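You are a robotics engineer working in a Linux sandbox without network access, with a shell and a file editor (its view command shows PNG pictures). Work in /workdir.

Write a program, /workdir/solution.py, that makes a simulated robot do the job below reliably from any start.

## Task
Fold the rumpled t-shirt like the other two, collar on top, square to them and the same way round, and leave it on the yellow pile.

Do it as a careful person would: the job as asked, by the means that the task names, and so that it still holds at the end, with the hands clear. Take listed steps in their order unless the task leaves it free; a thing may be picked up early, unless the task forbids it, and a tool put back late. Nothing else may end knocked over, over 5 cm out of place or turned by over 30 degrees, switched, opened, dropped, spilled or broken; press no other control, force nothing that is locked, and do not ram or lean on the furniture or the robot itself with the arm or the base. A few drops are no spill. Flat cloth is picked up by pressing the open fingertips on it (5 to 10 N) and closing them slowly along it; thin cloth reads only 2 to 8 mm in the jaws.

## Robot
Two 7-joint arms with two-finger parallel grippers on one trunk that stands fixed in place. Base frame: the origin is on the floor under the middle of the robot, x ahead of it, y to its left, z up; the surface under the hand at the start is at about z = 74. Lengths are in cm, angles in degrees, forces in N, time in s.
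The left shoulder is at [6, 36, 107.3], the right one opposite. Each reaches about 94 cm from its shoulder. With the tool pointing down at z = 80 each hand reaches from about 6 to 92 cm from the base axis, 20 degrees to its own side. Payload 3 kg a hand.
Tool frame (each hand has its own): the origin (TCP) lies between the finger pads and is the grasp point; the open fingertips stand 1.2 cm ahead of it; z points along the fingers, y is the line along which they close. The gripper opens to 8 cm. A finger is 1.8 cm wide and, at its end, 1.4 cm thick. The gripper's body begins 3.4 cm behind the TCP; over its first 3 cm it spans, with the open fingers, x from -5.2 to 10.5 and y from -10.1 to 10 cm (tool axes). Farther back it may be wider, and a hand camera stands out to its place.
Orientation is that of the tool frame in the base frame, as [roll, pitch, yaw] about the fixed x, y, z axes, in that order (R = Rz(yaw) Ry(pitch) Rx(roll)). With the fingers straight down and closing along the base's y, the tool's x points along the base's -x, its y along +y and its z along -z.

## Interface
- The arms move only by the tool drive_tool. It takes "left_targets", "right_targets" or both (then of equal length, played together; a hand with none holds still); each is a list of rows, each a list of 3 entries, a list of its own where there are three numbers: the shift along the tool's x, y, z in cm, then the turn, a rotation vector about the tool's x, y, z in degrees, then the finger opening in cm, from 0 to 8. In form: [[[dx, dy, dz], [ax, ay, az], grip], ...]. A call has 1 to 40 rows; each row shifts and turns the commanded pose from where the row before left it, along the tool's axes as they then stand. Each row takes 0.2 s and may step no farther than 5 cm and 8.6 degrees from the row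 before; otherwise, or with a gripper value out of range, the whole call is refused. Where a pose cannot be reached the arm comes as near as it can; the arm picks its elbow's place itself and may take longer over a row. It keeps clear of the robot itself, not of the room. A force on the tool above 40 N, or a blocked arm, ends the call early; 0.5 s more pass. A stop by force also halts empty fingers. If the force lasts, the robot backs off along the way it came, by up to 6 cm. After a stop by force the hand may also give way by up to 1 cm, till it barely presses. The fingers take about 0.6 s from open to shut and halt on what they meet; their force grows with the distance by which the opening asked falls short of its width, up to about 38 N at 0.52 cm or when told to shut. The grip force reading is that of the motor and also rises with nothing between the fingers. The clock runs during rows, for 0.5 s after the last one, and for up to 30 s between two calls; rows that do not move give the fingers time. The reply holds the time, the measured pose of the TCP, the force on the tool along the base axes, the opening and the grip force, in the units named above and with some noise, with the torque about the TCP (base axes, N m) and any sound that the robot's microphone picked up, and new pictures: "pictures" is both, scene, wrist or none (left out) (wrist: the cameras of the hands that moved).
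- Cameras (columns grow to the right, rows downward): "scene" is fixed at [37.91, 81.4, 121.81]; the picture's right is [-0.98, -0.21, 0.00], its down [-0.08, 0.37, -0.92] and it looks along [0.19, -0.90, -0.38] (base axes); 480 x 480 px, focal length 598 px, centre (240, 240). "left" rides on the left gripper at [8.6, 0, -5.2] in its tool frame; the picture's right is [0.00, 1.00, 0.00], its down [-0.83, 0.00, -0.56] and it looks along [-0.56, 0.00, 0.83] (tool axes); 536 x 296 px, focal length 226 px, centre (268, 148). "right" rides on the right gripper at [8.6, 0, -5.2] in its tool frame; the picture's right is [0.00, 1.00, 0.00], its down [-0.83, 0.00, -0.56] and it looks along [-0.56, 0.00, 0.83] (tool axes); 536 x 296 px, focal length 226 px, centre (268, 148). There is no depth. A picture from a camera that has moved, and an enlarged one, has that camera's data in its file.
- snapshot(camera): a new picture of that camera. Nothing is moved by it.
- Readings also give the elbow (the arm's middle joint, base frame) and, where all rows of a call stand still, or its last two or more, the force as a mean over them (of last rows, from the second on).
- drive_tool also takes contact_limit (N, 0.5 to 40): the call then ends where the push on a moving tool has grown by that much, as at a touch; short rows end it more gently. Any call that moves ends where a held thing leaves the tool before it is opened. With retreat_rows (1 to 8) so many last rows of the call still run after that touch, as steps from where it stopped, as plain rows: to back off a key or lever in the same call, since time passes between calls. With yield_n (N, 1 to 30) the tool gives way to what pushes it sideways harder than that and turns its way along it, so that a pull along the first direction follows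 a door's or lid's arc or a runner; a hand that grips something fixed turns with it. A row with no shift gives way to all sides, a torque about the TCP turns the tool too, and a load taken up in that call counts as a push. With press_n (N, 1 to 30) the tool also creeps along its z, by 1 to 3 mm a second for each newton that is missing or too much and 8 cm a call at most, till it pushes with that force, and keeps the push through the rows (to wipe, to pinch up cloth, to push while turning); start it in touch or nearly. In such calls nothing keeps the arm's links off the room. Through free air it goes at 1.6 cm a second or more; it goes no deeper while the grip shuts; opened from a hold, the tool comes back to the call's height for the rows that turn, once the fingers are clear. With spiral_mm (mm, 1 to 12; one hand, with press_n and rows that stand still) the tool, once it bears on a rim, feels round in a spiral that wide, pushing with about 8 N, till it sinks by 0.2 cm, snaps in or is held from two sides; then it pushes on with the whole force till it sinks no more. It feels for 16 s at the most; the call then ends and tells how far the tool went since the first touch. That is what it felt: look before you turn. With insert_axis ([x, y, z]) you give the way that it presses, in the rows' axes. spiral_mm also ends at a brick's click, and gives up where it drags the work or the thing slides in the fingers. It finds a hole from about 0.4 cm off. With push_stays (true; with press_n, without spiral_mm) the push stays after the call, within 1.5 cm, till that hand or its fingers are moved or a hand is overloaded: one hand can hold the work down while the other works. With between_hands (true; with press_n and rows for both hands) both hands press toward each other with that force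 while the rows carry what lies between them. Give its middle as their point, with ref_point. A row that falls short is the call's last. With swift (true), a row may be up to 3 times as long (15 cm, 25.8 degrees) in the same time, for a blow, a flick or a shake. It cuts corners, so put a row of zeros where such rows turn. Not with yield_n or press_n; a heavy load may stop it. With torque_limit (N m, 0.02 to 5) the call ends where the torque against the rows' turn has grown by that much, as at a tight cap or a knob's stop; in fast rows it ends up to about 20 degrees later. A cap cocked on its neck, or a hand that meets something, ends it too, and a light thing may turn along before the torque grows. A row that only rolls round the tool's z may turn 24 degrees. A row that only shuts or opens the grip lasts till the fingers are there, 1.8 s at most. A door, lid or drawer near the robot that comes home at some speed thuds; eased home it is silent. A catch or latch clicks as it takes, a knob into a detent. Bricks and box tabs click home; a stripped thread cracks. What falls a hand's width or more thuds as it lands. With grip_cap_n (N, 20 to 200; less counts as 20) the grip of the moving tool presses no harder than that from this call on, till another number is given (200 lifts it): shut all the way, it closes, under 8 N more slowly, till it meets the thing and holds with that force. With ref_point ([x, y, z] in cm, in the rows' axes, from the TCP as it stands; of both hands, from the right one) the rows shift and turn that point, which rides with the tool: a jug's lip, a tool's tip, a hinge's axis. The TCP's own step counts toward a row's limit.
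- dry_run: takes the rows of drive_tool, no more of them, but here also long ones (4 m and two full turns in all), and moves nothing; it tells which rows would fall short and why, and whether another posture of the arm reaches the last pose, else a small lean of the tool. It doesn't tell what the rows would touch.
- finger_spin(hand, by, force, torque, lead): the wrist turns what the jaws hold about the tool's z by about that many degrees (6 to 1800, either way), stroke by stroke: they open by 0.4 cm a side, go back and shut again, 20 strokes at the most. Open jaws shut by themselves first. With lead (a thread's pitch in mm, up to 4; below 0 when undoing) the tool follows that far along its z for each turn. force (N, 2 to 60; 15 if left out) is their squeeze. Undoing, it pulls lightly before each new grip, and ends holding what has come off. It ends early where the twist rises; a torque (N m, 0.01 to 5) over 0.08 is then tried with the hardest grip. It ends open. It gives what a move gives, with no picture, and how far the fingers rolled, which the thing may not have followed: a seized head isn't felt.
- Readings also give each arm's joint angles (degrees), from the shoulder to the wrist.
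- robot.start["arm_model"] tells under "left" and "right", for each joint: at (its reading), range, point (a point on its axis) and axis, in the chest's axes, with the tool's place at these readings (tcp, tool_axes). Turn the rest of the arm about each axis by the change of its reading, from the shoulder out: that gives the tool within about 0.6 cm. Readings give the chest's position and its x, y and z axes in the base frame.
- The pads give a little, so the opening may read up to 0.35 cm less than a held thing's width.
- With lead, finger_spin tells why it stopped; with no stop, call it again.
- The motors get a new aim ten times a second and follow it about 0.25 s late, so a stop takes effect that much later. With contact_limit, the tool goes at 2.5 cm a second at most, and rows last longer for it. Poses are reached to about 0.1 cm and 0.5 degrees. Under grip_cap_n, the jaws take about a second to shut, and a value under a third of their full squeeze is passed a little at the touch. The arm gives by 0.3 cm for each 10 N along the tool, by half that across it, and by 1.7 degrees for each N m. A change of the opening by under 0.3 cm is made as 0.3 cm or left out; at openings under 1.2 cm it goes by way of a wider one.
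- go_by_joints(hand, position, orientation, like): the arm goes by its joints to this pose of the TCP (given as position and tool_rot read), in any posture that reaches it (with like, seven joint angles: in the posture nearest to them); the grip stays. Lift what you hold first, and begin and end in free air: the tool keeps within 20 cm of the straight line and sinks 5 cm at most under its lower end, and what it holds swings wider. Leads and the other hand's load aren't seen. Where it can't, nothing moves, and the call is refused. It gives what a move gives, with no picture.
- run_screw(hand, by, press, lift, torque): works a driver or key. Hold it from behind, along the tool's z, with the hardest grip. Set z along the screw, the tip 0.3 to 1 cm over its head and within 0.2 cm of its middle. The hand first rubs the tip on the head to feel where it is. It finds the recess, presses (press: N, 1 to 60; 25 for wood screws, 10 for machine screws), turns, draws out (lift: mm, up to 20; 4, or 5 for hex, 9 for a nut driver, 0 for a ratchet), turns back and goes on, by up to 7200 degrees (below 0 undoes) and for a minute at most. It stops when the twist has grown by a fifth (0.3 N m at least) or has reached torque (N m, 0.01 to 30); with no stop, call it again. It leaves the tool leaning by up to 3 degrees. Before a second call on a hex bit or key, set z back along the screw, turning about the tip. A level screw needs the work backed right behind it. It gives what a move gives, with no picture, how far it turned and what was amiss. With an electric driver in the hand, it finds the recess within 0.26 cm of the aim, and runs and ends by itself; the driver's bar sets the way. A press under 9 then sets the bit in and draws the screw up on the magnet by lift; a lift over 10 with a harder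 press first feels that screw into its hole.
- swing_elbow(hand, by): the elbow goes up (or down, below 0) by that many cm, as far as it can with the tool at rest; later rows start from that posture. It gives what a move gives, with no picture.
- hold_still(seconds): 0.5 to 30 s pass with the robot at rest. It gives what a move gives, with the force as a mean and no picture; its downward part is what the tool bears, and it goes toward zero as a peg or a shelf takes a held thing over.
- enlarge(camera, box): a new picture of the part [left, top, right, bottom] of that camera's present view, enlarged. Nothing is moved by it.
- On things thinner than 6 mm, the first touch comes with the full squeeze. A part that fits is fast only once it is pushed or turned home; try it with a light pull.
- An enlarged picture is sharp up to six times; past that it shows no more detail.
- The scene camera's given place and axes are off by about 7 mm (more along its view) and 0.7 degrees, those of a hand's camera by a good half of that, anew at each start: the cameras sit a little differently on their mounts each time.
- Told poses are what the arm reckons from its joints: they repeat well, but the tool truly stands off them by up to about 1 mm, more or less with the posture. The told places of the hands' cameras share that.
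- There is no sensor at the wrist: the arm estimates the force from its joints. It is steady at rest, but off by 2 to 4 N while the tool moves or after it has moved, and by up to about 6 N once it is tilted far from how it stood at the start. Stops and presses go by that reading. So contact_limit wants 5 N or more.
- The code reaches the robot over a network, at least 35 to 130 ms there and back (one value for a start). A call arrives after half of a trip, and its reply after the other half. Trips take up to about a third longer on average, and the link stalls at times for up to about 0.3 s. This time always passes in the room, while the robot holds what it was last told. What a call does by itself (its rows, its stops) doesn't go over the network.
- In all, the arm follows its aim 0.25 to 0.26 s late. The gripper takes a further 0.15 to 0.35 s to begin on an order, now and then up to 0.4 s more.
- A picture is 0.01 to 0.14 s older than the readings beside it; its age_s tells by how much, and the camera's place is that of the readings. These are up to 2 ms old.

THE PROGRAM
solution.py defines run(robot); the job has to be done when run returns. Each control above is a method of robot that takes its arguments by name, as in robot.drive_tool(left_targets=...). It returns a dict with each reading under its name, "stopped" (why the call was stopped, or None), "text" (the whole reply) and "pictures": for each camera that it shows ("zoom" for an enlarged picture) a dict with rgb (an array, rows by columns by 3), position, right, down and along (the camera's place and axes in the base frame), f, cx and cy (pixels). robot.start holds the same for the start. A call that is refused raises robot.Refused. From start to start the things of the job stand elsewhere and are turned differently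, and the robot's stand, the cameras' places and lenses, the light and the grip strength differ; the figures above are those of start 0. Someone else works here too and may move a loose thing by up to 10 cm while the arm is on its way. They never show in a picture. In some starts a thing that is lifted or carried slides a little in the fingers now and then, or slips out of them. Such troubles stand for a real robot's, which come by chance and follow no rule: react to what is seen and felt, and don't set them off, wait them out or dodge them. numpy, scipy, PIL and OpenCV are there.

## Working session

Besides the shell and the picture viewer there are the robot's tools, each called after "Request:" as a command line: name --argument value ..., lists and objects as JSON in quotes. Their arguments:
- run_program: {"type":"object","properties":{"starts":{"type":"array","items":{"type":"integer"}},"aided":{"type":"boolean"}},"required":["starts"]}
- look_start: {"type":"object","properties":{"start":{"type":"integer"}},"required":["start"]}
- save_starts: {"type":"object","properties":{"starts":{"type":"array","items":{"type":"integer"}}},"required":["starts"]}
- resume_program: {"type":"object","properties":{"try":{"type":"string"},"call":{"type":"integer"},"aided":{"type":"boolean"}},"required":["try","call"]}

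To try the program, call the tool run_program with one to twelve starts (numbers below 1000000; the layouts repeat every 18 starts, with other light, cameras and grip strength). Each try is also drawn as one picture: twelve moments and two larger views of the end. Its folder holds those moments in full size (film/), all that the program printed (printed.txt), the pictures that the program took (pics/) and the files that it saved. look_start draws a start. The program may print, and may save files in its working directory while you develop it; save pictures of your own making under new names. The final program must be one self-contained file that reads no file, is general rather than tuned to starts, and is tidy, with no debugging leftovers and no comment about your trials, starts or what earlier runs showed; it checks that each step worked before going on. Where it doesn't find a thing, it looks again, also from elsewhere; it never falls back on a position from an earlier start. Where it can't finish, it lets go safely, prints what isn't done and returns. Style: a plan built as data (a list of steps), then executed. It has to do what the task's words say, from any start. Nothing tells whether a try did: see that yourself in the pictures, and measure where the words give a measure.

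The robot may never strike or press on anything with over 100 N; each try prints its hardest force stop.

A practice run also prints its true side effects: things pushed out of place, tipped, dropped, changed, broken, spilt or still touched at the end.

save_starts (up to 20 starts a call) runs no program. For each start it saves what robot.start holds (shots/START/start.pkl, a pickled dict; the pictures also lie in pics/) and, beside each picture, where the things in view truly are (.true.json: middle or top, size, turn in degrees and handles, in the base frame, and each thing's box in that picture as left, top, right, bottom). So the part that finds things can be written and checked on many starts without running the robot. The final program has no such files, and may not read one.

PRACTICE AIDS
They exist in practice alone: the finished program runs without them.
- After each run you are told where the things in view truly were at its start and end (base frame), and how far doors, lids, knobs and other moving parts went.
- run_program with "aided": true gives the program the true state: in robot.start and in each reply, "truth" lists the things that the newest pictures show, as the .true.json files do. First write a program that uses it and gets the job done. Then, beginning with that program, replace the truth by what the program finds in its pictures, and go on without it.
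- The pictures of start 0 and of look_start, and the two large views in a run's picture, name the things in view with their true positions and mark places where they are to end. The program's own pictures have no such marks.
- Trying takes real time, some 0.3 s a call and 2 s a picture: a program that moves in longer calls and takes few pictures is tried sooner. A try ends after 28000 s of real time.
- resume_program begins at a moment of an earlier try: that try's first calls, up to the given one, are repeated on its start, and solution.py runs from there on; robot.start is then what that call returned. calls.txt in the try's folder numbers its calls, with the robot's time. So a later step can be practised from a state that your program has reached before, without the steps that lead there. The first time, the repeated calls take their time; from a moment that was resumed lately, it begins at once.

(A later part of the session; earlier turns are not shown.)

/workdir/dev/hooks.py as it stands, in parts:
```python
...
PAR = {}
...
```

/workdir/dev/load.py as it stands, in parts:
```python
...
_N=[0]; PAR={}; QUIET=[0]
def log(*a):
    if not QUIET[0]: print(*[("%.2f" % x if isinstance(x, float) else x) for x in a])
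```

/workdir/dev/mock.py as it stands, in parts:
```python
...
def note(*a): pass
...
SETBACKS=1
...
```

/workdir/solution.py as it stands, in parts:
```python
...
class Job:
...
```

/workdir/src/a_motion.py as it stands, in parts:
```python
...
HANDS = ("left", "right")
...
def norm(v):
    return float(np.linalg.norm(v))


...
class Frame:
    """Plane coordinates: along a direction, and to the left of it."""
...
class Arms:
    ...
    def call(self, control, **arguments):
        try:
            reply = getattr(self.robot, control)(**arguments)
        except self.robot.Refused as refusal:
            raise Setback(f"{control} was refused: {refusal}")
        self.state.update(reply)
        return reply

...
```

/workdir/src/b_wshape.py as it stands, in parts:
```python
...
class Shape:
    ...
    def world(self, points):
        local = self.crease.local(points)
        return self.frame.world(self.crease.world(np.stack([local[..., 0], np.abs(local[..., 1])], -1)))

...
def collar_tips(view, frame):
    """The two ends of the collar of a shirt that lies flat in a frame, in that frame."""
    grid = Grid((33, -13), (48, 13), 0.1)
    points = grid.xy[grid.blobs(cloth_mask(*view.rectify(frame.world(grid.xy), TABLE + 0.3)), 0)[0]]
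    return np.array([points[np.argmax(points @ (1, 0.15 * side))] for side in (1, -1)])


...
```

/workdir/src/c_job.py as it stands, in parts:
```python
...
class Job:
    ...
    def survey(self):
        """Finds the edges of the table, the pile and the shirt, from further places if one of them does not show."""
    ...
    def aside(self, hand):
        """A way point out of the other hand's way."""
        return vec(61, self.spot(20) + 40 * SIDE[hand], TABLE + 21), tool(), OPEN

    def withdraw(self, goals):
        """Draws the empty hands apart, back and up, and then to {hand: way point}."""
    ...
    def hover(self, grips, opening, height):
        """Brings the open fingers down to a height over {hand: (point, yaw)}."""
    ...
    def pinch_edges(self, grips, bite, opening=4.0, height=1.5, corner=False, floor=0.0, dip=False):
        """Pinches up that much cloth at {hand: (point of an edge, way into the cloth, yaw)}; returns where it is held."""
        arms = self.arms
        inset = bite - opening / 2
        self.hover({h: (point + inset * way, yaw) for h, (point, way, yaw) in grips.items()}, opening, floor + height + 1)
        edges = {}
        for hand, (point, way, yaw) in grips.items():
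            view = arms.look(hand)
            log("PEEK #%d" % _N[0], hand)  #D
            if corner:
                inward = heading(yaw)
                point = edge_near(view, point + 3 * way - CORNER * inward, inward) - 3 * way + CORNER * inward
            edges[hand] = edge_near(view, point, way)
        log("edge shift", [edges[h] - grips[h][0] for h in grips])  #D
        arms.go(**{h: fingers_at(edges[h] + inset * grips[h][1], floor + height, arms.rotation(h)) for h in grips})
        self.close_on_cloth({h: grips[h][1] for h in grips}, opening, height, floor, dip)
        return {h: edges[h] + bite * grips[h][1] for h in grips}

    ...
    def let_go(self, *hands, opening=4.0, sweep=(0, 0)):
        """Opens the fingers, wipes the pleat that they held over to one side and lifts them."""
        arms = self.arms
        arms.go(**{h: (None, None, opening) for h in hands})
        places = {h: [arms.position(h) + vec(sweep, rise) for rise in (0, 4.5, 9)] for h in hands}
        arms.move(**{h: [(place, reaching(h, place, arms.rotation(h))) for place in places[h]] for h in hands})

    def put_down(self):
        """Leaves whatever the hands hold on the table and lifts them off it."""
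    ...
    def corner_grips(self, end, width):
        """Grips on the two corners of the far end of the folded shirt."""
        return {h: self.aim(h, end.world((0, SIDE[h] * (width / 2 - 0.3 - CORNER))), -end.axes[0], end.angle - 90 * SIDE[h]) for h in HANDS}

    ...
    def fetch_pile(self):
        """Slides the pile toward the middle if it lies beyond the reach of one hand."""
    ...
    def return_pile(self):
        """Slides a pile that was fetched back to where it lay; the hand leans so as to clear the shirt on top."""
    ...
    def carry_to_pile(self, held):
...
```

```bash
cd /workdir; cat src/b_vision.py src/b_wshape.py src/b_xholds.py
```

```text
# ---------------------------------------------------------------- pictures

class Grid:
    """A map of a horizontal rectangle; its rows run along x, its columns along y."""

    def __init__(self, low, high, cell=0.2):
        self.low, self.cell = vec(low), cell
        axes = [np.arange(a, b, cell) for a, b in zip(low, high)]
        self.xy = np.stack(np.meshgrid(*axes, indexing="ij"), -1)
        self.shape = self.xy.shape[:2]

    def index(self, points):
        return (np.asarray(points) - self.low) / self.cell

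    def fill(self, polygon):
        mask = np.zeros(self.shape, np.uint8)
        cv2.fillPoly(mask, [np.round(self.index(polygon)[:, ::-1] * 16).astype(np.int32)], 1, shift=4)
        return mask > 0

    def sample(self, image, points):
        return ndimage.map_coordinates(image, np.moveaxis(self.index(points), -1, 0), order=1, mode="nearest")

    def depth(self, mask):
        """Signed distance from the outline of a mask, positive inside."""
        inside = ndimage.distance_transform_edt(mask)
        outside = ndimage.distance_transform_edt(~mask)
        return np.where(mask, inside - 0.5, 0.5 - outside) * self.cell

    def blobs(self, mask, least=15.0):
        """Connected parts of a mask, the largest first."""
        labels, count = ndimage.label(mask)
        areas = np.bincount(labels.ravel())[1:] * self.cell ** 2
        return [labels == i + 1 for i in np.argsort(-areas) if areas[i] >= least]

    def outline(self, mask):
        contours, _ = cv2.findContours(mask.astype(np.uint8), cv2.RETR_EXTERNAL, cv2.CHAIN_APPROX_NONE)
        return max(contours, key=len)[:, 0, ::-1] * self.cell + self.low


class View:
    """A picture of a hand's camera."""

    def __init__(self, picture):
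        self.rgb = np.asarray(picture["rgb"], np.float32)
        self.origin = vec(picture["position"])
        self.axes = np.array([picture["right"], picture["down"], picture["along"]], float)
        self.focal = picture["f"]
        self.centre = vec(picture["cx"], picture["cy"]) - 0.5

    def project(self, points):
        local = (points - self.origin) @ self.axes.T
        return local[..., :2] / np.maximum(local[..., 2:], 1e-3) * self.focal + self.centre

    def rectify(self, places, height):
        """The colours of an array of places at that height, and which of them the open fingers leave in view."""
        pixels = self.project(np.dstack([places, np.full(places.shape[:2], height)])).astype(np.float32)
        rgb = cv2.remap(self.rgb, pixels[..., 0], pixels[..., 1], cv2.INTER_LINEAR, borderMode=cv2.BORDER_REPLICATE)
        right, down = np.moveaxis((pixels - self.centre) / self.focal, -1, 0)
        seen = np.all((pixels >= 1) & (pixels <= vec(self.rgb.shape[1::-1]) - 2), -1)
        return rgb, seen & ~((down > 0.27) & (np.abs(right) > 0.33) & (np.abs(right) < 0.1 + 1.8 * down))


class Sight:
    """The shirt on a map of the table; cells that are hidden or off the table may be cloth or not."""

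    def __init__(self, view, grid, rgb, mask, seen):
        self.view, self.grid, self.rgb, self.mask = view, grid, rgb, mask
        self.points = grid.xy[mask]
        self.depths = grid.depth(mask)
        self.room = grid.depth(mask | ~seen)
        self.clearance = grid.depth(seen)
        outline = grid.outline(mask)
        self.outline = outline[self.in_view(outline)]

    def in_view(self, points):
        return self.grid.sample(self.clearance, points) > 0.7

    def depth(self, points):
        return self.grid.sample(self.depths, np.atleast_2d(points))


def yellowness(rgb):
    """How much blue is lacking; shade hardly changes it."""
    smooth = cv2.GaussianBlur(rgb, (0, 0), 0.7) + 4
    return np.log(smooth[..., 1] / smooth[..., 2])


def cloth_mask(rgb, valid):
    """Yellow cloth with the paint spots on it, told from the bare table by its colour."""
    score = yellowness(rgb)
    if valid.sum() < 100:
        return np.zeros_like(valid)
    bare = np.percentile(score[valid], 12)
    strong = valid & (score > bare + 0.4)
    if strong.sum() < 30:
        return np.zeros_like(valid)
    plain = valid & (score < bare + 0.2)
    mask = valid & (score > np.median(score[plain]) * 0.58 + np.median(score[strong]) * 0.42)
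    return ndimage.binary_opening(ndimage.binary_fill_holes(mask), iterations=1)


def table_edges(views):
    """The table's near, right and left edge, as the strongest straight steps in brightness."""
    grid = Grid((16, -125), (80, 95), 0.4)
    steps = []
    for view in views:
        rgb, seen = view.rectify(grid.xy, TABLE)
        light = cv2.GaussianBlur(np.log(rgb.mean(2) + 8), (0, 0), 1.0)
        cloth = yellowness(rgb) > np.median(yellowness(rgb)[seen]) + 0.35
        seen = ndimage.binary_erosion(seen, iterations=4) & (grid.depth(cloth) < -3.5)
        steps.append([np.where(seen, np.clip(g, -0.03, 0.03), np.nan) for g in np.gradient(light)])

    def profile(axis, span):
        stack = np.concatenate([np.compress(span, s[axis], 1 - axis) for s in steps], 1 - axis)
        count = np.isfinite(stack).sum(1 - axis)
        return np.nansum(stack, 1 - axis) / np.maximum(count, 30), count

    xs, ys = grid.xy[:, 0, 0], grid.xy[0, :, 1]
    rise, count = profile(0, np.abs(ys + 15) < 60)
    near = xs[np.argmax(rise * count * (np.abs(xs - 39) < 18))]
    rise, count = profile(1, (xs > near + 2) & (xs < near + 26))
    inside = ys[np.argmax(ndimage.uniform_filter1d(np.nansum([s[0][np.abs(xs - near) < 0.7].sum(0) for s in steps], 0), 200))]
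    edges = []
    for side in (-1, 1):
        fall = -side * rise * (side * (ys - inside) > 15)
        found = np.flatnonzero(fall > 0.016)
        if len(found):
            first = ys[found][np.argmin(np.abs(ys[found] - inside))]
            edges.append(ys[np.argmax(fall * (np.abs(ys - first) < 1.5))])
        else:
            edges.append(side * np.max(side * ys[count > 15]))
    return near, edges[0], edges[1]


def rectangle(points):
    """The least rectangle round points: a frame in its middle, with x along its length and ahead, and its size."""
    middle, (a, b), angle = cv2.minAreaRect(np.float32(points))
    return Frame(middle, wrap(2 * (angle if a > b else angle + 90)) / 2), vec(max(a, b), min(a, b))


def corners(size):
    return np.array([[1, 1], [-1, 1], [-1, -1], [1, -1]]) * size / 2


def tip_of(sight, direction, margin):
    """The most pointed place within a margin of the cloth's end in a direction, and the way from there into the cloth."""
    reach = sight.outline @ direction
    ends = sight.outline[reach > reach.max() - margin]
    around = np.linalg.norm(ends[:, None] - sight.points[::3], axis=2) < 10
    tip = ends[np.argmin(around.mean(1) - 0.0015 * ends @ direction)]
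    return tip, unit(sight.points[np.linalg.norm(sight.points - tip, axis=1) < 4.5].mean(0) - tip)


def edge_near(view, point, way, height=0.4):
    """Where the cloth begins on the line through a point, in a close view."""
    steps, offsets = np.meshgrid(np.arange(-3.5, 5.05, 0.1), np.arange(-0.7, 0.75, 0.1))
    places = point + steps[..., None] * way + offsets[..., None] * across(way)
    score = np.median(yellowness(view.rectify(places, TABLE + height)[0]), 0)
    bare, cloth = np.percentile(score[:30], 15), np.percentile(score[-45:], 85)
    if cloth - bare < 0.25:
        raise Setback("the edge of the shirt is not where it was")
    inside = score > (cloth + bare) / 2
    return point + way * steps[0, np.argmin(np.cumsum(inside - 0.5))]


def hanging_length(view, grip):
    """How far the cloth hangs below a grip, seen from the side."""
    sideways = vec(across(unit(grip[:2] - view.origin[:2])), 0)
    drops, shifts = np.meshgrid(np.arange(5, grip[2] - TABLE + 3, 0.25), np.arange(-14, 14, 0.25), indexing="ij")
    pixels = np.float32(view.project(grip + shifts[..., None] * sideways - drops[..., None] * vec(0, 0, 1)))
    rgb = cv2.remap(view.rgb, pixels[..., 0], pixels[..., 1], cv2.INTER_LINEAR)
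    labels, count = ndimage.label(cloth_mask(rgb, rgb.sum(2) > 0))
    if not count:
        raise Setback("the shirt does not hang from the hand")
    return float(drops[labels == 1 + np.argmax(np.bincount(labels.ravel())[1:])].max())


def find_collar(view, frame, height):
    """The lowest point of the seam round a neck at the far end of a frame, in that frame; None if there is no such seam."""
    grid = Grid((-18, -16), (18, 16), 0.15)
    rgb, seen = view.rectify(frame.world(grid.xy), TABLE + height)
    light = np.log(rgb[..., :2].mean(2) + 8)
    dark = np.clip((cv2.GaussianBlur(light, (0, 0), 4) - cv2.GaussianBlur(light, (0, 0), 1.2)) / 0.02, -1, 1)
    dark *= grid.depth(cloth_mask(rgb, seen)) > 0.7
    lows = Grid((-1, -6), (9, 6), 0.15).xy.reshape(-1, 1, 2)
    arc = vec(1, 0) - np.array([heading(angle) for angle in np.linspace(-65, 65, 40)])
    scores = np.max([grid.sample(dark, lows + radius * arc).mean(1) for radius in np.arange(4.6, 7.1, 0.3)], 0)
    log("collar", scores.max(), lows[np.argmax(scores), 0])  #D
    return lows[np.argmax(scores), 0] if scores.max() > 0.68 else None

# ---------------------------------------------------------------- the shape of a t-shirt

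# Half of the flat outline: (distance from the hem, distance from the middle line).
HEM, ARMPIT, CUFF_LOW, CUFF_HIGH, SHOULDER, NECK, NAPE = HALF = np.array(
    [[0, 16.1], [28.2, 15.0], [23.6, 20.0], [31.2, 25.4], [38.8, 14.6], [42.3, 5.3], [41.2, 0]])
MIDDLE = vec(22, 0)
MIRROR = vec(1, -1)
PATTERN = np.vstack([HALF, HALF[-2::-1] * MIRROR])
PATTERN_GRID = Grid((-20, -45), (65, 45), 0.25)
PATTERN_DEPTH = PATTERN_GRID.depth(PATTERN_GRID.fill(PATTERN))


def densely(polygon, step=1.0):
    """Points along a closed polygon."""
    ends = np.roll(polygon, -1, 0)
    return np.vstack([np.linspace(a, b, int(np.ceil(norm(b - a) / step)), endpoint=False) for a, b in zip(polygon, ends)])


class Shape:
    """The pattern as it lies on the table: placed in a frame, the part to the right of a crease folded over."""

    def __init__(self, values):
        self.frame = Frame(values[:2], values[2])
        angle, offset = values[3:] if len(values) > 3 else (0, -80)
        self.crease = Frame(MIDDLE + heading(angle + 90) * offset, angle)

    def world(self, points):
        local = self.crease.local(points)
        return self.frame.world(self.crease.world(np.stack([local[..., 0], np.abs(local[..., 1])], -1)))

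    def way(self, direction, flap):
        """Where a direction in one part of the pattern points on the table."""
        return (direction @ self.crease.axes.T * MIRROR ** flap) @ self.crease.axes @ self.frame.axes

    def flap(self, point):
        """0 for a point of the pattern that lies in the larger part, 1 for one that is folded over."""
        return int(self.crease.local(point)[1] < 0)

    def layers(self, points):
        """How deep points of the table lie within each of the two parts."""
        local = self.crease.local(self.frame.local(points))
        return np.array([np.minimum(PATTERN_GRID.sample(PATTERN_DEPTH, self.crease.world(local * flip)), local[..., 1])
                         for flip in (1, MIRROR)])


def flat_guesses(grid, mask):
    """The places where the flat pattern overlaps best with a mask."""
    cells = Grid(grid.xy[mask].mean(0) - 48, grid.xy[mask].mean(0) + 48, 1.5)
    seen = np.float32(grid.sample(np.pad(mask[1:-1, 1:-1], 1).astype(float), cells.xy)) - 0.3
    patch = Grid((-36, -36), (36.1, 36.1), cells.cell)
    found = []
    for angle in range(0, 360, 6):
        turned = Frame((0, 0), angle)
        shape = np.float32(patch.fill(turned.world(PATTERN - MIDDLE)))
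        _, score, _, (column, row) = cv2.minMaxLoc(cv2.matchTemplate(seen, shape, cv2.TM_CCORR))
        found.append((score / shape.sum(), vec(cells.xy[row, column] + 36 - turned.world(MIDDLE), angle)))
    return best_apart(found, 2, 3)


def folded_guesses(grid, mask, edge):
    """The creases along a straight side of a mask whose folded shapes overlap best with it."""
    cells = Grid((-60, 0), (60, 55), 1.5)
    inner = PATTERN_GRID.xy[::4, ::4][PATTERN_DEPTH[::4, ::4] > 0]
    middle = edge.local(grid.xy[mask])[:, 0].mean()
    seen = grid.sample(np.pad(mask[1:-1, 1:-1], 1).astype(float), edge.world(cells.xy + vec(middle, 0) + 0.75)) > 0.5
    found = []
    for angle in range(0, 360, 4):
        turned = Frame(MIDDLE, angle).local(inner)
        for offset in np.arange(*np.percentile(turned[:, 1], [4, 52]), 1.5):
            shape = np.zeros(cells.shape, bool)
            shape[tuple(cells.index(np.c_[turned[:, 0], np.abs(turned[:, 1] - offset)]).astype(int).T)] = True
            shift = int(round(np.nonzero(shape)[0].mean() - np.nonzero(seen)[0].mean()))
            shape = np.roll(shape, -shift, 0)
            crease = Frame(MIDDLE + heading(angle + 90) * offset, angle)
            origin = edge.world(crease.local((0, 0)) + vec(middle - shift * cells.cell, 0))
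            found.append(((shape & seen).sum() / (shape | seen).sum(), vec(origin, edge.angle - angle, angle, offset)))
    return best_apart(found, 3, 4)


def best_apart(found, index, count):
    """The best of some scored guesses whose angles differ."""
    chosen = []
    for _, guess in sorted(found, key=lambda f: -f[0]):
        if len(chosen) < count and all(abs(wrap(guess[index] - other[index])) > 15 for other in chosen):
            chosen.append(guess)
    return chosen


def straight_sides(outline):
    """Frames along the longest straight sides of an outline, with the inside to their left."""
    hull = cv2.approxPolyDP(cv2.convexHull(np.float32(outline)), 1.2, True)[:, 0]
    sides = []
    for a, b in sorted(zip(hull, np.roll(hull, -1, 0)), key=lambda side: -norm(side[1] - side[0]))[:3]:
        if norm(b - a) > 24:
            inward = Frame(a, bearing(b - a)).local(outline)[:, 1].mean() > 0
            sides.append(Frame(a, bearing(b - a)) if inward else Frame(b, bearing(a - b)))
    return sides


def fit_shape(sight, guesses):
    """The shape that fits best, starting from some guesses; its match is the share of the outline that it explains."""
    grid, outline, rim = sight.grid, sight.outline[::4], densely(PATTERN)

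    def misfit(values):
        shape = Shape(values)
        return np.r_[shape.layers(outline).max(0), np.minimum(grid.sample(sight.room, shape.world(rim)), 0)]

    fits = [optimize.least_squares(misfit, guess, loss="cauchy", f_scale=0.6, max_nfev=25, x_scale=[1, 1, 2, 2, 1][:len(guess)])
            for guess in guesses]
    best = min(fits, key=lambda fit: fit.cost)
    shape = Shape(best.x)
    shape.match = float(np.mean(np.abs(best.fun[:len(outline)]) < 1.0))
    return shape


def find_shape(sight):
    """How the shirt lies: flat, or else folded over once."""
    flat = fit_shape(sight, flat_guesses(sight.grid, sight.mask))
    guesses = [guess for side in straight_sides(sight.outline) for guess in folded_guesses(sight.grid, sight.mask, side)]
    if flat.match > 0.72 or not guesses:
        return flat
    return max(flat, fit_shape(sight, guesses), key=lambda shape: shape.match)


def find_hem(sight):
    """The flat shape that ends at the hem, if the outline has a square end as wide as a shirt's body; else None."""
    points, found = sight.grid.xy[::2, ::2][sight.mask[::2, ::2]], []
    for angle in range(0, 360, 2):
        turned = Frame((0, 0), angle)
        u, v = turned.local(points).T
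        end = np.percentile(u, 0.5)
        beside = v[u < end + 17]
        right, left = np.percentile(beside, [0.5, 99.5])
        if 26.5 < left - right < 35 and u.max() - end > 27:
            fill = len(beside) * (2 * sight.grid.cell) ** 2 / (17 * (left - right))
            found.append((fill, *turned.world((end, (left + right) / 2)), angle))
    log("hem fill", max(found, default=[0])[0])  #D
    return Shape(max(found)[1:]) if found and max(found)[0] > 0.9 else None


def is_face_up(sight, shape):
    """Whether the print shows on the body of the shirt."""
    u, v = np.moveaxis(shape.frame.local(sight.grid.xy), -1, 0)
    score = yellowness(sight.rgb)[(np.abs(u - 16) < 9) & (np.abs(v) < 10) & (sight.depths > 2)]
    log("print", (score < np.median(score) * 0.6).sum() * sight.grid.cell ** 2)  #D
    return bool((score < np.median(score) * 0.6).sum() * sight.grid.cell ** 2 > 1.0)


def edge_agrees(sight, shape, points, tolerance=1.3):
    """The share of these points of the pattern's edge that lie on the outline, of those in view."""
    places = shape.world(points)
    places = places[sight.in_view(places)]
    return float(np.mean(np.abs(sight.depth(places)) < tolerance)) if len(places) else 1.0


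def collar_tips(view, frame):
    """The two ends of the collar of a shirt that lies flat in a frame, in that frame."""
    grid = Grid((33, -13), (48, 13), 0.1)
    points = grid.xy[grid.blobs(cloth_mask(*view.rectify(frame.world(grid.xy), TABLE + 0.3)), 0)[0]]
    return np.array([points[np.argmax(points @ (1, 0.15 * side))] for side in (1, -1)])


def is_flat(sight, shape):
    """Whether the body lies spread out, with something of both sleeves beside it."""
    rim = densely(PATTERN)
    hem, flanks = rim[rim[:, 0] < 0.1], rim[(rim[:, 0] > 0.1) & (rim[:, 0] < 21)]
    top = rim[(rim[:, 0] > 38) & (np.abs(rim[:, 1]) < 12)]
    u, v = shape.frame.local(sight.points).T
    sleeves = [np.sum((u > 18) & (v * side > 16.5)) * sight.grid.cell ** 2 for side in (1, -1)]
    agreement = [edge_agrees(sight, shape, part, slack) for part, slack in ((hem, 1.5), (flanks, 1.3), (top, 2.0))]
    log("flat?", np.array(agreement) * 100, np.array(sleeves))  #D
    return min(agreement) > 0.8 and min(sleeves) > 3

# ---------------------------------------------------------------- where to hold the shirt

# Pairs of points of the pattern from which it hangs flat: (direction that then points up, first holds, second holds).
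ALONG_TOP = np.array([[30.8, 22.3], [32.3, 20.4], [33.8, 18.5], [35.0, 16.9], [36.2, 15.2], [37.2, 13.4], [37.9, 11.8],
                      [38.5, 10.2], [39.1, 8.6], [39.7, 7.0]])
ON_SLEEVE = np.array([[30.8, 22.3], [33.8, 18.5], [26.2, 19.8]])
HEM_HOLD = vec(1.2, 14.1)
CORNER_HOLD = vec(2.0, 14.7)
BY_SIDE = [(vec(0, side), ON_SLEEVE * (1, side), [CORNER_HOLD * (1, side)]) for side in (1, -1)]
BY_SHOULDERS = [(vec(1, 0), ALONG_TOP, ALONG_TOP * MIRROR)]
JAWS = 3.6   # opening of the fingers for a pinch


class Holds:
    """Two points of the pattern, one for each hand, and where they lie on the table."""

    def __init__(self, shape, up, left, right):
        self.up = up
        self.sideways = across(up) * np.sign((left - right) @ across(up))
        self.points = {"left": left, "right": right}
        self.places = {h: shape.world(p) for h, p in self.points.items()}
        self.yaws = {h: bearing(shape.way(-self.sideways * SIDE[h], shape.flap(p))) for h, p in self.points.items()}
        self.ways = {h: shape.way(-up, shape.flap(p)) for h, p in self.points.items()}
        self.turn = wrap(bearing(self.places["left"] - self.places["right"]) - 90)

    def within_reach(self):
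        return (abs(self.turn) < 115 and norm(self.places["left"] - self.places["right"]) > 19
                and all(pinching(h, self.places[h], self.yaws[h])[1] < 0.3 for h in HANDS))


def lies_free(sight, shape, point, up):
    """Whether the fingers find one flat piece of the shirt, and no other, at a point near the pattern's edge."""
    fingers = shape.world(point + np.outer(np.linspace(-0.6, 0.6, 5) * JAWS, up))
    rim = densely(PATTERN)
    return (abs(shape.crease.local(point)[1]) > 3.5 and sight.in_view(fingers).all()
            and shape.layers(fingers)[1 - shape.flap(point)].max() < -0.3 and sight.depth(fingers[2])[0] > 0.3
            and edge_agrees(sight, shape, rim[np.linalg.norm(rim - point, axis=1) < 3.5], 1.6) > 0.6)


def free_holds(sight, shape, pairs):
    """The holds of these pairs that can be taken, the best first."""
    found = []
    for up, *lists in pairs:
        firsts, seconds = ([(rank, p) for rank, p in enumerate(points) if lies_free(sight, shape, p, up)] for points in lists)
        for (rank, first), (other_rank, second) in itertools.product(firsts, seconds):
            for holds in (Holds(shape, up, first, second), Holds(shape, up, second, first)):
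                if holds.within_reach():
                    found.append((rank + other_rank + abs(holds.turn) / 20, holds))
    return [holds for _, holds in sorted(found, key=lambda f: f[0])]


def hem_holds(sight, shape):
    """The holds at the corners of the hem that can be taken, as its outline shows them."""
    u, v = shape.frame.local(sight.points).T
    points = []
    for side in (1, -1):
        beside = side * (np.max(side * v[u < 5]) - 2.0)
        points.append(vec(u[np.abs(v - beside) < 0.5].min() + HEM_HOLD[0], beside))
    if not sight.in_view(shape.world(np.array(points) - vec(1.4, 0))).all():
        return []
    found = [Holds(shape, vec(-1, 0), *pair) for pair in (points, points[::-1])]
    return sorted((holds for holds in found if holds.within_reach()), key=lambda holds: abs(holds.turn))


def choose_holds(sight, hem, face_up):
    """The holds for laying the shirt out next, and whether it is to be laid crosswise, as it must to turn it round."""

    def ends_face_down(holds):
        """It does if the left hand holds the wearer's right side."""
        return face_up in (None, holds.sideways[1] > 0)

    by_hem = hem_holds(sight, hem) if hem else []
    for holds in filter(ends_face_down, by_hem):
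        return holds, False
    shape = find_shape(sight)
    log("fit", shape.match, "crease", wrap(shape.crease.angle), shape.crease.local((22, 0))[1], "angle", wrap(shape.frame.angle))  #D
    by_shoulders, by_side = (free_holds(sight, shape, pairs) if shape.match > 0.55 else [] for pairs in (BY_SHOULDERS, BY_SIDE))
    for holds in [*filter(ends_face_down, by_shoulders), *by_side]:
        return holds, False
    for holds in by_shoulders + by_hem:
        return holds, True
    raise Undone("the shirt offers no good hold")
```

```bash
cd /workdir; cat dev/hooks.py dev/build.sh dev/e17.py dev/mock.py; cat dev/st.sh dev/ends.py; cat dev/load.py
```

```text
import time, pickle, traceback
np.set_printoptions(precision=1, suppress=True)
PAR = {}
_LOG = open("log.txt", "w"); _T0 = time.time(); _N = [0]
def log(*a):
    print(*[("%.2f" % x if isinstance(x, float) else x) for x in a], file=_LOG, flush=True)
def note(job, tag):
    L = job.arms.state
    log("  ", tag, "#%d" % _N[0], "t", L["clock"], *[f"{h[0]} {L[h+'_position']} Fz{L[h+'_force'][2]} w{L[h+'_grip_width']} g{L[h+'_finger_force']}" for h in HANDS])
_call = Arms.call
def _logged(self, control, **k):
    r = _call(self, control, **k); _N[0] += 1
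    ex = [l for l in r["text"].split("\n") if ("reach" in l or "stopped" in l or "left the" in l or "sound" in l) and "as much as was asked" not in l]
    if ex: log("   !!", "#%d" % _N[0], ex)
    tr = None
    for t in r.get("truth") or []:
        if "own_corners" in t and r["pictures"]:
            tr = t; log("   TRUE #%d" % _N[0], t["own_corners"], "neck", t["neck"], "open", t["lies_open"], "top", t["top_z"])
    for c, p in r["pictures"].items():
        pickle.dump({**p, "truth": r.get("truth"), "state": {k: v for k, v in self.state.items() if k.startswith(("left", "right", "clock"))}}, open("p%03d_%s.pkl" % (_N[0], c), "wb"))
    return r
Arms.call = _logged
def extra_look(job):
    for c in ("left", "right", "scene"): job.arms.call("snapshot", camera=c)
def save(job, name="job"):
    pickle.dump({k: (("F", v.origin, v.angle) if isinstance(v, Frame) else v) for k, v in job.__dict__.items() if k not in ("arms", "sight")}, open(name + ".pkl", "wb"))
def restore(job, path):
    job.sight = None
    job.__dict__.update({k: (Frame(*v[1:]) if isinstance(v, tuple) and isinstance(v[0], str) else v) for k, v in pickle.load(open(path, "rb")).items()})
    return job
def true_shirt(job):
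    for t in job.arms.state.get("truth") or []:
        if "own_corners" in t: return np.array(t["own_corners"])
#!/bin/bash
cd /workdir; cat src/*.py dev/hooks.py "$@" > solution.py; python3 -m py_compile solution.py && date
def run(robot):
    global SETBACKS
    SETBACKS = 5
    PAR.update(until=190, no_retry=True)
    try:
        carry_out(Job(robot))
    except Exception:
        log(traceback.format_exc())
# offline smoke test: ideal kinematics, painted scene.  usage: mock.py LAYOUT [parity]
exec(open('/workdir/dev/load.py').read())
def note(*a): pass
def save(*a): pass
PAR.update(until=999,bite=2.4)
L=LAY[int(sys.argv[1])]; parity=len(sys.argv)<3; QUIET[0]=int(os.environ.get('Q',0))
SC={}
def disc(c,r): return np.array([c+r*heading(a)*(1+.15*np.sin(a/20)) for a in range(0,360,15)])
def rect(f,u0,u1,w): return f.world([[u0,w],[u1,w],[u1,-w],[u0,-w]])
PILE=Frame(L[3:5],L[5]); SC['polys']=[disc(vec(L[0]+22,L[4]+38),11)]; SC['spots']=[]; SC['top']=[]
class Robot:
    class Refused(Exception): pass
    def __init__(s):
        s.p={'left':vec(59,31,107),'right':vec(61,-21,110)}; s.r={h:tool() for h in HANDS}; s.w={h:8. for h in HANDS}; s.t=0; s.start=s.reply(); s.worst=0
    def reply(s,stopped=None,pics={}):
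        d={'clock':s.t,'stopped':stopped,'text':'','pictures':pics}
        for h in HANDS: d.update({h+'_position':list(s.p[h]),h+'_tool_rot':list(s.r[h].as_euler('xyz',degrees=True)),h+'_grip_width':max(s.w[h],.3),h+'_finger_force':30,h+'_force':[0,0,0],h+'_joint angles':[0]*7})
        return d
    def drive_tool(s,left_targets=None,right_targets=None,swift=False,contact_limit=None,**k):
        T={h:t for h,t in zip(HANDS,(left_targets,right_targets)) if t}; s.t+=.5; over={}
        for i in range(len(next(iter(T.values())))):
            s.t+=.2
            for h in T:
                sh,tu,g=T[h][i]; m=3 if swift else 1
                assert norm(sh)<=5*m and norm(tu)<=8.6*m and 0<=g<=8,(sh,tu,g)
                s.p[h]=s.p[h]+s.r[h].apply(sh); s.r[h]=s.r[h]*Rotation.from_rotvec(tu,degrees=True); s.w[h]=g
                st=stretch(h,s.p[h],s.r[h]); yw=abs(yaw_of(h,s.p[h],s.r[h])-easy_yaw(h,s.p[h]))
                if st>72 or yw>160: over[h]=max(over.get(h,(0,)),(round(st,1),round(yw),tuple(s.p[h].round())))
                top=s.p[h]-s.r[h].apply([0,0,29])
                if top[2]>134 and top[0]>L[0]+38: over['shelf']=top
                if contact_limit==5 and s.p[h][2]<TABLE+1.7: s.p[h][2]=TABLE+1.7; return s.reply('touch')
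            if norm(s.p['left']-s.p['right'])<12: over['near']=norm(s.p['left']-s.p['right'])
        if over: print('   OVER',[f.name for f in traceback.extract_stack()[3:-1]],over)
        return s.reply()
    def hold_still(s,seconds): s.t+=seconds; return s.reply()
    def snapshot(s,camera):
        if camera=='scene': return s.reply()
        r=s.r[camera]; pic=dict(position=s.p[camera]+r.apply([8.6,0,-5.2]),right=r.apply([0,1,0]),down=r.apply([-.83,0,-.56]),along=r.apply([-.56,0,.83]),f=226,cx=268,cy=148,rgb=np.zeros((296,536,3)))
        v=View(pic); rays=np.dstack([(np.stack(np.meshgrid(np.arange(536),np.arange(296)),-1)-v.centre)/v.focal,np.ones((296,536))])@v.axes; G=Grid((-20,-150),(140,120),.15)
        def at(z): return v.origin[:2]+rays[...,:2]*((z-v.origin[2])/np.minimum(rays[...,2:],-1e-3))
        q=at(TABLE); im=np.where(((q[...,0]>L[0])&(q[...,1]>L[1])&(q[...,1]<L[2]))[...,None],200.,90.)*np.ones(3)
        for z,polys,col in ((.5,SC['polys'],(220,180,60)),(.5,SC['spots'],(230,230,230)),(2,[rect(PILE,-10.9,10.9,9.1)],(220,180,60)),(3.2,[rect(PILE,-10.9,10.9,9.1)],(220,180,60)),(6.5,SC['top'],(220,180,60))):
            if polys: a=G.sample(np.any([G.fill(p) for p in polys],0).astype(np.float32),at(TABLE+z))[...,None]; im=im*(1-a)+a*np.array(col)
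        pic['rgb']=im.astype(np.uint8); return s.reply(pics={camera:pic})
import traceback
def wrapm(name,before=None,after=None):
    f=getattr(Job,name)
    def g(self,*a,**k):
        if before: before(self,*a,**k)
        r=f(self,*a,**k)
        if after: after(self,*a,**k)
        return r
    setattr(Job,name,g)
    for i,s in enumerate(PLAN): PLAN[i]=tuple(g if x is f else x for x in s)
def hanging_length(*a): return 49.
def put(shape,face):
    SC['shape']=shape; SC['face']=face
    G=Grid((0,-100),(110,90),.2); SC['polys']=[G.outline(shape.layers(G.xy).max(0)>0)]
    SC['spots']=[disc(shape.frame.world(p),1) for p in ((22,2),(18,-3),(25,-4))] if face else []
def low(j,holder): SC['polys']=[disc(vec(max(j.near+13,46),j.spot(17)+4*SIDE[holder]),7)]
def diag(j,*a):
    put(Shape(vec(min(j.near+36,78)-10.7,j.middle[1]-14,45.6,46,4.6)),False); SC['face0']=not parity
def laid(j,holds,turn):
    f=j.laying_frame(holds,turn); up=holds.up; ang=f.angle-bearing(up); face=SC.pop('face0',SC['face'])
    right=(holds.sideways[1]>0)==face     # left hand on the wearer's right
    mirror=np.sign(heading(turn*np.copysign(90,holds.turn)+90)@f.axes[1])
    if up[0]: face=(right==(mirror>0))==(up[0]>0); o=f.world((0,0)) if up[0]>0 else f.world((42.3,0))
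    else: ang=f.angle+90*holds.sideways[0]; o=f.world((25.4,0))
    put(Shape(vec(o,ang)),face)
def fold1(j): put(Shape(vec(SC['shape'].frame.origin,SC['shape'].frame.angle,180*(j.first>0),-9.1)),False)
def fold2(j): SC['polys']=[rect(SC['shape'].frame,0,42,9.1)]
def half(j): SC['polys']=[rect(SC['shape'].frame,20.5,42.7,9.1)]
def onpile(j): SC['polys']=[]; SC['top']=[rect(PILE,-11,11,9.1)]
wrapm('take_lowest_point',low); wrapm('lay_out',None,diag); wrapm('lay',None,laid); wrapm('fold_first_side',None,fold1); wrapm('fold_second_side',None,fold2); wrapm('fold_in_half',None,half); wrapm('lay_on_pile',None,onpile)
def slid(j,goal,tilt):
    PILE.origin=vec(goal)
    if SC['top']: onpile(j)
wrapm('slide_pile',None,slid)
def find_collar(view,frame,h): return vec(4.1,0) if abs(wrap(frame.angle-PILE.angle))<90 else None
SETBACKS=1
R=Robot(); carry_out(Job(R)); print('sim time %.0f'%R.t)
#!/bin/bash
# story of each start in a batch
for d in $(ls -d /workdir/runs/$1_start* | sort -V); do echo "== ${d##*/}"; grep -E "${2:-^(PAR|SETBACK|lay |flat\?|Traceback|first fold|measure|length|taut|SHOW.*end|.*Error)|!!}" $d/log.txt | grep -v "arm can: row 1'" | sed -E 's/array//g; s/np.float64//g; s/([0-9]\.[0-9])[0-9]+/\1/g; s/; the commanded pose is now the measured one//' | sed -E "s/\{'left'.*turn/ turn/; s/stopped in row/row/; s/ hand out of reach, approached as far as the arm can/ OOR/" | cut -c1-${W:-150}; done
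# ends.py RUN : strip, half-folded packet and end state of each start, with true measures
exec(open('/workdir/dev/load.py').read()); ims=[]
for d in sorted(glob.glob(f'/workdir/runs/{sys.argv[1]}_*'),key=lambda d:int(d.split('start')[1])):
    r=os.path.basename(d); L=open(d+'/log.txt').read().split('\n'); row={}; step=''; tops=[]
    if sys.argv[2:] and r.split('start')[1] not in sys.argv[2:]: continue
    for l in L:
        if l.startswith('STEP'): step=l[5:16]
        m=re.match(r'SHOW #(\d+)',l)
        if m: row[step]=int(m[1])
    if 'check the s' not in row: continue
    for k,z in (('lay it flat',74.4),('check the w',74.8),('check the s',75.5),('check how i',79.5)):
        if k not in row: ims.append(np.zeros((10,10,3),np.uint8)); continue
        p=P(r,row[k]); t=tshirt(p); c=np.array(t['corners'])[:,:2].mean(0)
        if z<75: c=vec(t['neck'][0]+12,t['neck'][1])
        if z>79: pl=[q for q in p['truth'] if q['name']=='yellow pile' and 'centre' in q][0]; c=vec(pl['centre'][:2])
        ims.append(label(topdown(p,centre=c,r=16 if z>74.5 else 24,cell=.1 if z>74.5 else .15,z=z,marks=z>79),'s%s #%d top %.1f'%(r.split('start')[1],row[k],t['top_z'])))
    if 'check how i' not in row: continue
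    F=Frame(pl['centre'][:2],pl['yaw']+90)
    q=F.local(np.array(t['corners'])[:,:2]); q=q[np.lexsort((q[:,1]>0,q[:,0]>0))]
    print(r[4:],'corners',q.round(1).tolist(),'neck',F.local(t['neck'][:2]),'hem',F.local(np.array(t['own_corners'])[:2,:2]).round(1).tolist(),'top',t['top_z'])
tile(ims,4 if len(ims)<=20 else 8)
import sys,glob,json,re,os,pickle
sys.path.insert(0,'/workdir/dev')
import geo
from PIL import Image
for _f in sorted(glob.glob('/workdir/src/*.py')): exec(compile(open(_f).read(),_f,'exec'))
np.set_printoptions(precision=1,suppress=True,linewidth=200)
def pics(run): return sorted(f for f in glob.glob(f'/workdir/runs/{run}/pics/*.png') if '/000_' not in f)
def V(f): return View(geo.load(f))
def up(im): return np.ascontiguousarray(np.clip(im,0,255).astype(np.uint8)[::-1,::-1])
def tile(ims,cols,out='/workdir/view/m.png'):
    h=max(i.shape[0] for i in ims); w=max(i.shape[1] for i in ims); rows=(len(ims)+cols-1)//cols
    W=np.zeros((rows*(h+2),cols*(w+2),3),np.uint8)
    for k,i in enumerate(ims): W[k//cols*(h+2):k//cols*(h+2)+i.shape[0],k%cols*(w+2):k%cols*(w+2)+i.shape[1]]=i
    Image.fromarray(W).save(out)
def label(im,t):
    cv2.putText(im,str(t),(3,14),cv2.FONT_HERSHEY_SIMPLEX,.45,(255,0,0),1,cv2.LINE_AA); return im
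def P(run,n=None):
    fs=sorted(glob.glob(f'/workdir/runs/{run}/p[0-9]*.pkl'))
    if n is None: return fs
    return pickle.load(open(fs[n] if n<0 else glob.glob(f'/workdir/runs/{run}/p{n:03d}_*.pkl')[0],'rb'))
def tshirt(p):
    for t in p.get('truth') or []:
        if 'own_corners' in t: return t
def topdown(p,centre=None,r=32,cell=.17,z=74.4,marks=True):
    t=tshirt(p)
    if centre is None: centre=vec(t['centre'][:2])
    g=Grid(centre-r,centre+r,cell); rgb,seen=View(p).rectify(g.xy,z); im=np.clip(rgb,0,255).astype(np.uint8)
    if t and marks:
        for q,c in zip(t['own_corners']+[t['neck']],[(255,0,0),(255,0,0),(0,0,255),(0,0,255),(0,160,0)]):
            i=g.index(vec(q[:2])); cv2.circle(im,(int(i[1]),int(i[0])),3,c,-1)
    return up(im)
def mkjob(run,n=None):
    j=Job.__new__(Job); f=sorted(glob.glob(f'/workdir/runs/{run}/job*.pkl')); f=f[0] if n is None else [g for g in f if g.endswith('%03d.pkl'%n)][0]
    j.__dict__.update({k: (Frame(*v[1:]) if isinstance(v, tuple) and isinstance(v[0], str) else v) for k, v in pickle.load(open(f,'rb')).items()})
    if isinstance(j.pile,tuple): j.pile,j.pile_size=Frame(j.pile[0],wrap(2*bearing(j.pile[2]))/2),j.pile[1][::-1]
    return j
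def canvas(p,c,r=32,cell=.17,z=74.4):
    G=Grid(c-r,c+r,cell); return G,np.clip(View(p).rectify(G.xy,z)[0],0,255).astype(np.uint8)
def dots(im,G,pts,col=(0,0,255),r=0):
    for q in G.index(np.array(pts).reshape(-1,2)): cv2.circle(im,(int(round(q[1])),int(round(q[0]))),r,col,-1)
# layout: near, right, left, pile x, y, collar direction
LAY={0:(30,-86,44.6,51.5,-29.6,-31),1:(30.2,-76.6,54.2,55,-22.1,29),2:(34.8,-90,40.2,64,-38.4,33),3:(35.6,-120,9.8,56.5,-65.6,24),4:(39.6,-88,45,60.7,-36.2,28),5:(26.4,-90.6,39.4,51.3,-34,5),
6:(30,-77,53.8,57.4,-18.3,-16),7:(35.2,-71,59,61.3,-20,24),8:(40.4,-81,49,63.2,-21.7,10),9:(40.4,-86,43.8,65.7,-31.3,5),10:(29.6,-93,35.2,57.6,-43.6,4),11:(45.2,-81,49.4,66.8,-29,22),
12:(30,-86,50,51.6,-31.2,6),13:(32,-88,46,55.9,-35.1,3),14:(24.8,-77,54.6,48,-18.6,21),15:(45.6,-91,39.4,65.5,-33.6,-8),16:(30,-91,39.8,48.5,-40.6,23),17:(45,-88,42,67.1,-31.2,4)}

_N=[0]; PAR={}; QUIET=[0]
def log(*a):
    if not QUIET[0]: print(*[("%.2f" % x if isinstance(x, float) else x) for x in a])
```

```bash
cd /workdir; sed -i 's/PAR.update(until=999,bite=2.4)/PAR.update(until=999,lean=int(os.environ.get("LEAN",0)),steep=int(os.environ.get("STEEP",0)))/; s/def low(j,holder):/def low(j,holder,margin):/' dev/mock.py; for l in 0 2 3 5 7 11 13 15; do echo "== $l"; Q=1 LEAN=35 STEEP=1 timeout 100 python3 dev/mock.py $l 2>&1 | tail -8 | cut -c1-220; done
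```

```text
== 0
Not done: lay it flat, face down, fold one side in, check that fold, fold the other side in, check the width, fold it in half, check the size, have the pile within reach, lay the shirt on the pile, check how it lies, hav
sim time 329
== 2
sim time 176
== 3
sim time 199
== 5
sim time 180
== 7
Not done: lay it flat, face down, fold one side in, check that fold, fold the other side in, check the width, fold it in half, check the size, have the pile within reach, lay the shirt on the pile, check how it lies, hav
sim time 336
== 11
sim time 181
== 13
Not done: lay it flat, face down, fold one side in, check that fold, fold the other side in, check the width, fold it in half, check the size, have the pile within reach, lay the shirt on the pile, check how it lies, hav
sim time 335
== 15
sim time 162
```

```bash
cd /workdir; for l in 0 7 13; do echo "== $l"; LEAN=35 STEEP=1 timeout 100 python3 dev/mock.py $l 2>&1 | grep -E "survey|ready|flat\?|SETBACK|^lay" | head -8 | cut -c1-260; done
```

```text
== 0
survey 30.00 -86.60 45.00 [ 51.6 -29.6] -30.96 [22.1 18.5] [51.5  8.3] bench [74.  12.9]
lay [1. 0.] {'left': array([39.1,  8.6]), 'right': array([ 30.8, -22.3])} {'left': array([54.7, 30.1]), 'right': array([40. ,  1.7])} {'left': -132.42349641760777, 'right': 47.57650358239224} turn -27.39 to [39.  12.9] 0
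lay [ 0. -1.] {'left': array([  2. , -14.7]), 'right': array([ 30.8, -22.3])} {'left': array([41. , -1.7]), 'right': array([69.8, -9.3])} {'left': -0.026998560875852593, 'right': 179.97300143912415} turn 75.19 to [22.6 30.2] 0
lay [1. 0.] {'left': array([ 36.2, -15.2]), 'right': array([30.8, 22.3])} {'left': array([32.8, -6. ]), 'right': array([70.3, -0.6])} {'left': -0.0842900698502007, 'right': 179.9157099301498} turn 98.11 to [39.  12.9] 0
lay [-1.  0.] {'left': array([ 1.7, 14.2]), 'right': array([  0.7, -13.9])} {'left': array([40.2, 27. ]), 'right': array([40.2, -1.1])} {'left': -88.00000000000001, 'right': 92.0} turn -0.01 to [31.7 12.9] 0
flat? [100. 100. 100.] [72.5 71.4]
ready? [-0.  0.] -0.03 tips [ 5.7 -5.6] neck [] short [-9.838766713058718, -0.3727803072004008]
lay [-1.  0.] {'left': array([  0.5, -13.9]), 'right': array([ 1.5, 14.2])} {'left': array([72.8, 27. ]), 'right': array([72.8, -1. ])} {'left': -87.99999999999999, 'right': 92.00000000000001} turn 0.01 to [31.7 12.9] 0
== 7
survey 35.20 -71.40 58.60 [ 61.3 -20. ] 23.96 [22.2 18.5] [56.4 18.2] bench [77.2 11.9]
lay [1. 0.] {'left': array([39.1,  8.6]), 'right': array([ 30.8, -22.3])} {'left': array([59.9, 39.1]), 'right': array([45.2, 10.7])} {'left': -132.4457443167318, 'right': 47.5542556832682} turn -27.41 to [40.2 11.9] 0
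lay [0. 1.] {'left': array([30.8, 22.3]), 'right': array([ 2. , 14.7])} {'left': array([71. , 34.2]), 'right': array([42.2, 26.7])} {'left': 179.90358425353045, 'right': -0.09641574646956995} turn -75.31 to [27.8 -3.1] 0
lay [-1.  0.] {'left': array([  1. , -13.8]), 'right': array([ 1. , 14.2])} {'left': array([67.2, -1.8]), 'right': array([39.2, -1.8])} {'left': 180.0, 'right': -1.0525063947802313e-14} turn -90.00 to [34.9 11.9] 0
flat? [100. 100. 100.] [72.6 71.3]
ready? [-0.1  0. ] -0.03 tips [ 5.5 -5.7] neck [] short [-6.576720488835647, -0.35634666870744525]
lay [-1.  0.] {'left': array([  1., -14.]), 'right': array([ 1., 14.])} {'left': array([76., 26.]), 'right': array([76., -2.])} {'left': -90.00000000000001, 'right': 89.99999999999999} turn 0.00 to [34.9 11.9] 0
flat? [100. 100. 100.] [72.6 71.3]
== 13
survey 32.80 -88.60 46.20 [ 55.9 -35.1] 2.98 [22.3 18.5] [53.2  2.8] bench [76.8  3.7]
lay [1. 0.] {'left': array([39.1,  8.6]), 'right': array([ 30.8, -22.3])} {'left': array([57.5, 20.8]), 'right': array([42.8, -7.6])} {'left': -132.38477519527805, 'right': 47.61522480472194} turn -27.35 to [39.   3.7] 0
lay [0. 1.] {'left': array([30.8, 22.3]), 'right': array([ 2. , 14.7])} {'left': array([69.8, 26. ]), 'right': array([41. , 18.4])} {'left': -179.9389544909424, 'right': 0.06104550905761944} turn -75.16 to [25.4 -6. ] 0
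lay [-1.  0.] {'left': array([  1.2, -13.8]), 'right': array([ 1.2, 14.2])} {'left': array([64.8, -4.8]), 'right': array([36.8, -4.8])} {'left': 180.0, 'right': -1.0525063947802313e-14} turn -90.00 to [34.5  3.7] 0
flat? [100. 100. 100.] [72.8 70.6]
ready? [-0. -0.] -0.01 tips [ 5.6 -5.6] neck [] short [-4.56772697251732, -1.7701466081711317]
lay [-1.  0.] {'left': array([  1. , -14.2]), 'right': array([ 1., 14.])} {'left': array([75.6, 17.8]), 'right': array([ 75.6, -10.4])} {'left': -90.00000000000001, 'right': 89.99999999999999} turn 0.00 to [34.5  3.7] 0
flat? [100. 100. 100.] [72.8 70.6]
```

```bash
cd /workdir; cat >> dev/mock.py <<'EOF'
EOF
sed -i 's/^SETBACKS=1/def collar_tips(view,frame): return np.array([[42,4.6],[42,-4.6]])\nSETBACKS=1/' dev/mock.py
for l in 0 7 13 16; do echo "== $l"; Q=1 LEAN=35 STEEP=1 timeout 100 python3 dev/mock.py $l 2>&1 | tail -8 | cut -c1-220; done
cat > dev/g1.py <<'EOF'
def run(robot):
    PAR.update(until=999, lean=0)
    try:
        job = Job(robot); arms = job.arms
        job.survey()
        job.width = 18.4
        job.fetch_pile()
        job.check_hold = lambda *h: None
        for lean in (0, 35):
            PAR["lean"] = lean
            job.folded = Frame(job.bench.world((20.2, 0)), 0)
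            grips = job.corner_grips(job.folded, job.width)
            job.withdraw({h: job.aside(h) for h in HANDS})
            job.hover({h: (p + 1.0 * w, yaw) for h, (p, w, yaw) in grips.items()}, 0.0, 10)
            held = {h: p + 3.3 * w for h, (p, w, yaw) in grips.items()}
            log("LEAN", lean, "gap", norm(held["left"] - held["right"]))
            try:
                job.carry_to_pile(held)
                note(job, "down")
                arms.call("snapshot", camera="scene"); log("PEEK #%d" % _N[0], "end")
                job.let_go(*HANDS, opening=4.0 if PAR["lean"] else 4.6, sweep=-2.5 * job.pile.axes[0])
                note(job, "off")
            except Setback as s:
                log("SETBACK", repr(s)); note(job, "stop")
                job.put_down()
        job.return_pile()
    except Exception:
        log(traceback.format_exc())
EOF
dev/build.sh dev/g1.py
```

```text
== 0
sim time 197
== 7
sim time 181
== 13
sim time 181
== 16
sim time 180
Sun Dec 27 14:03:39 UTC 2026
```

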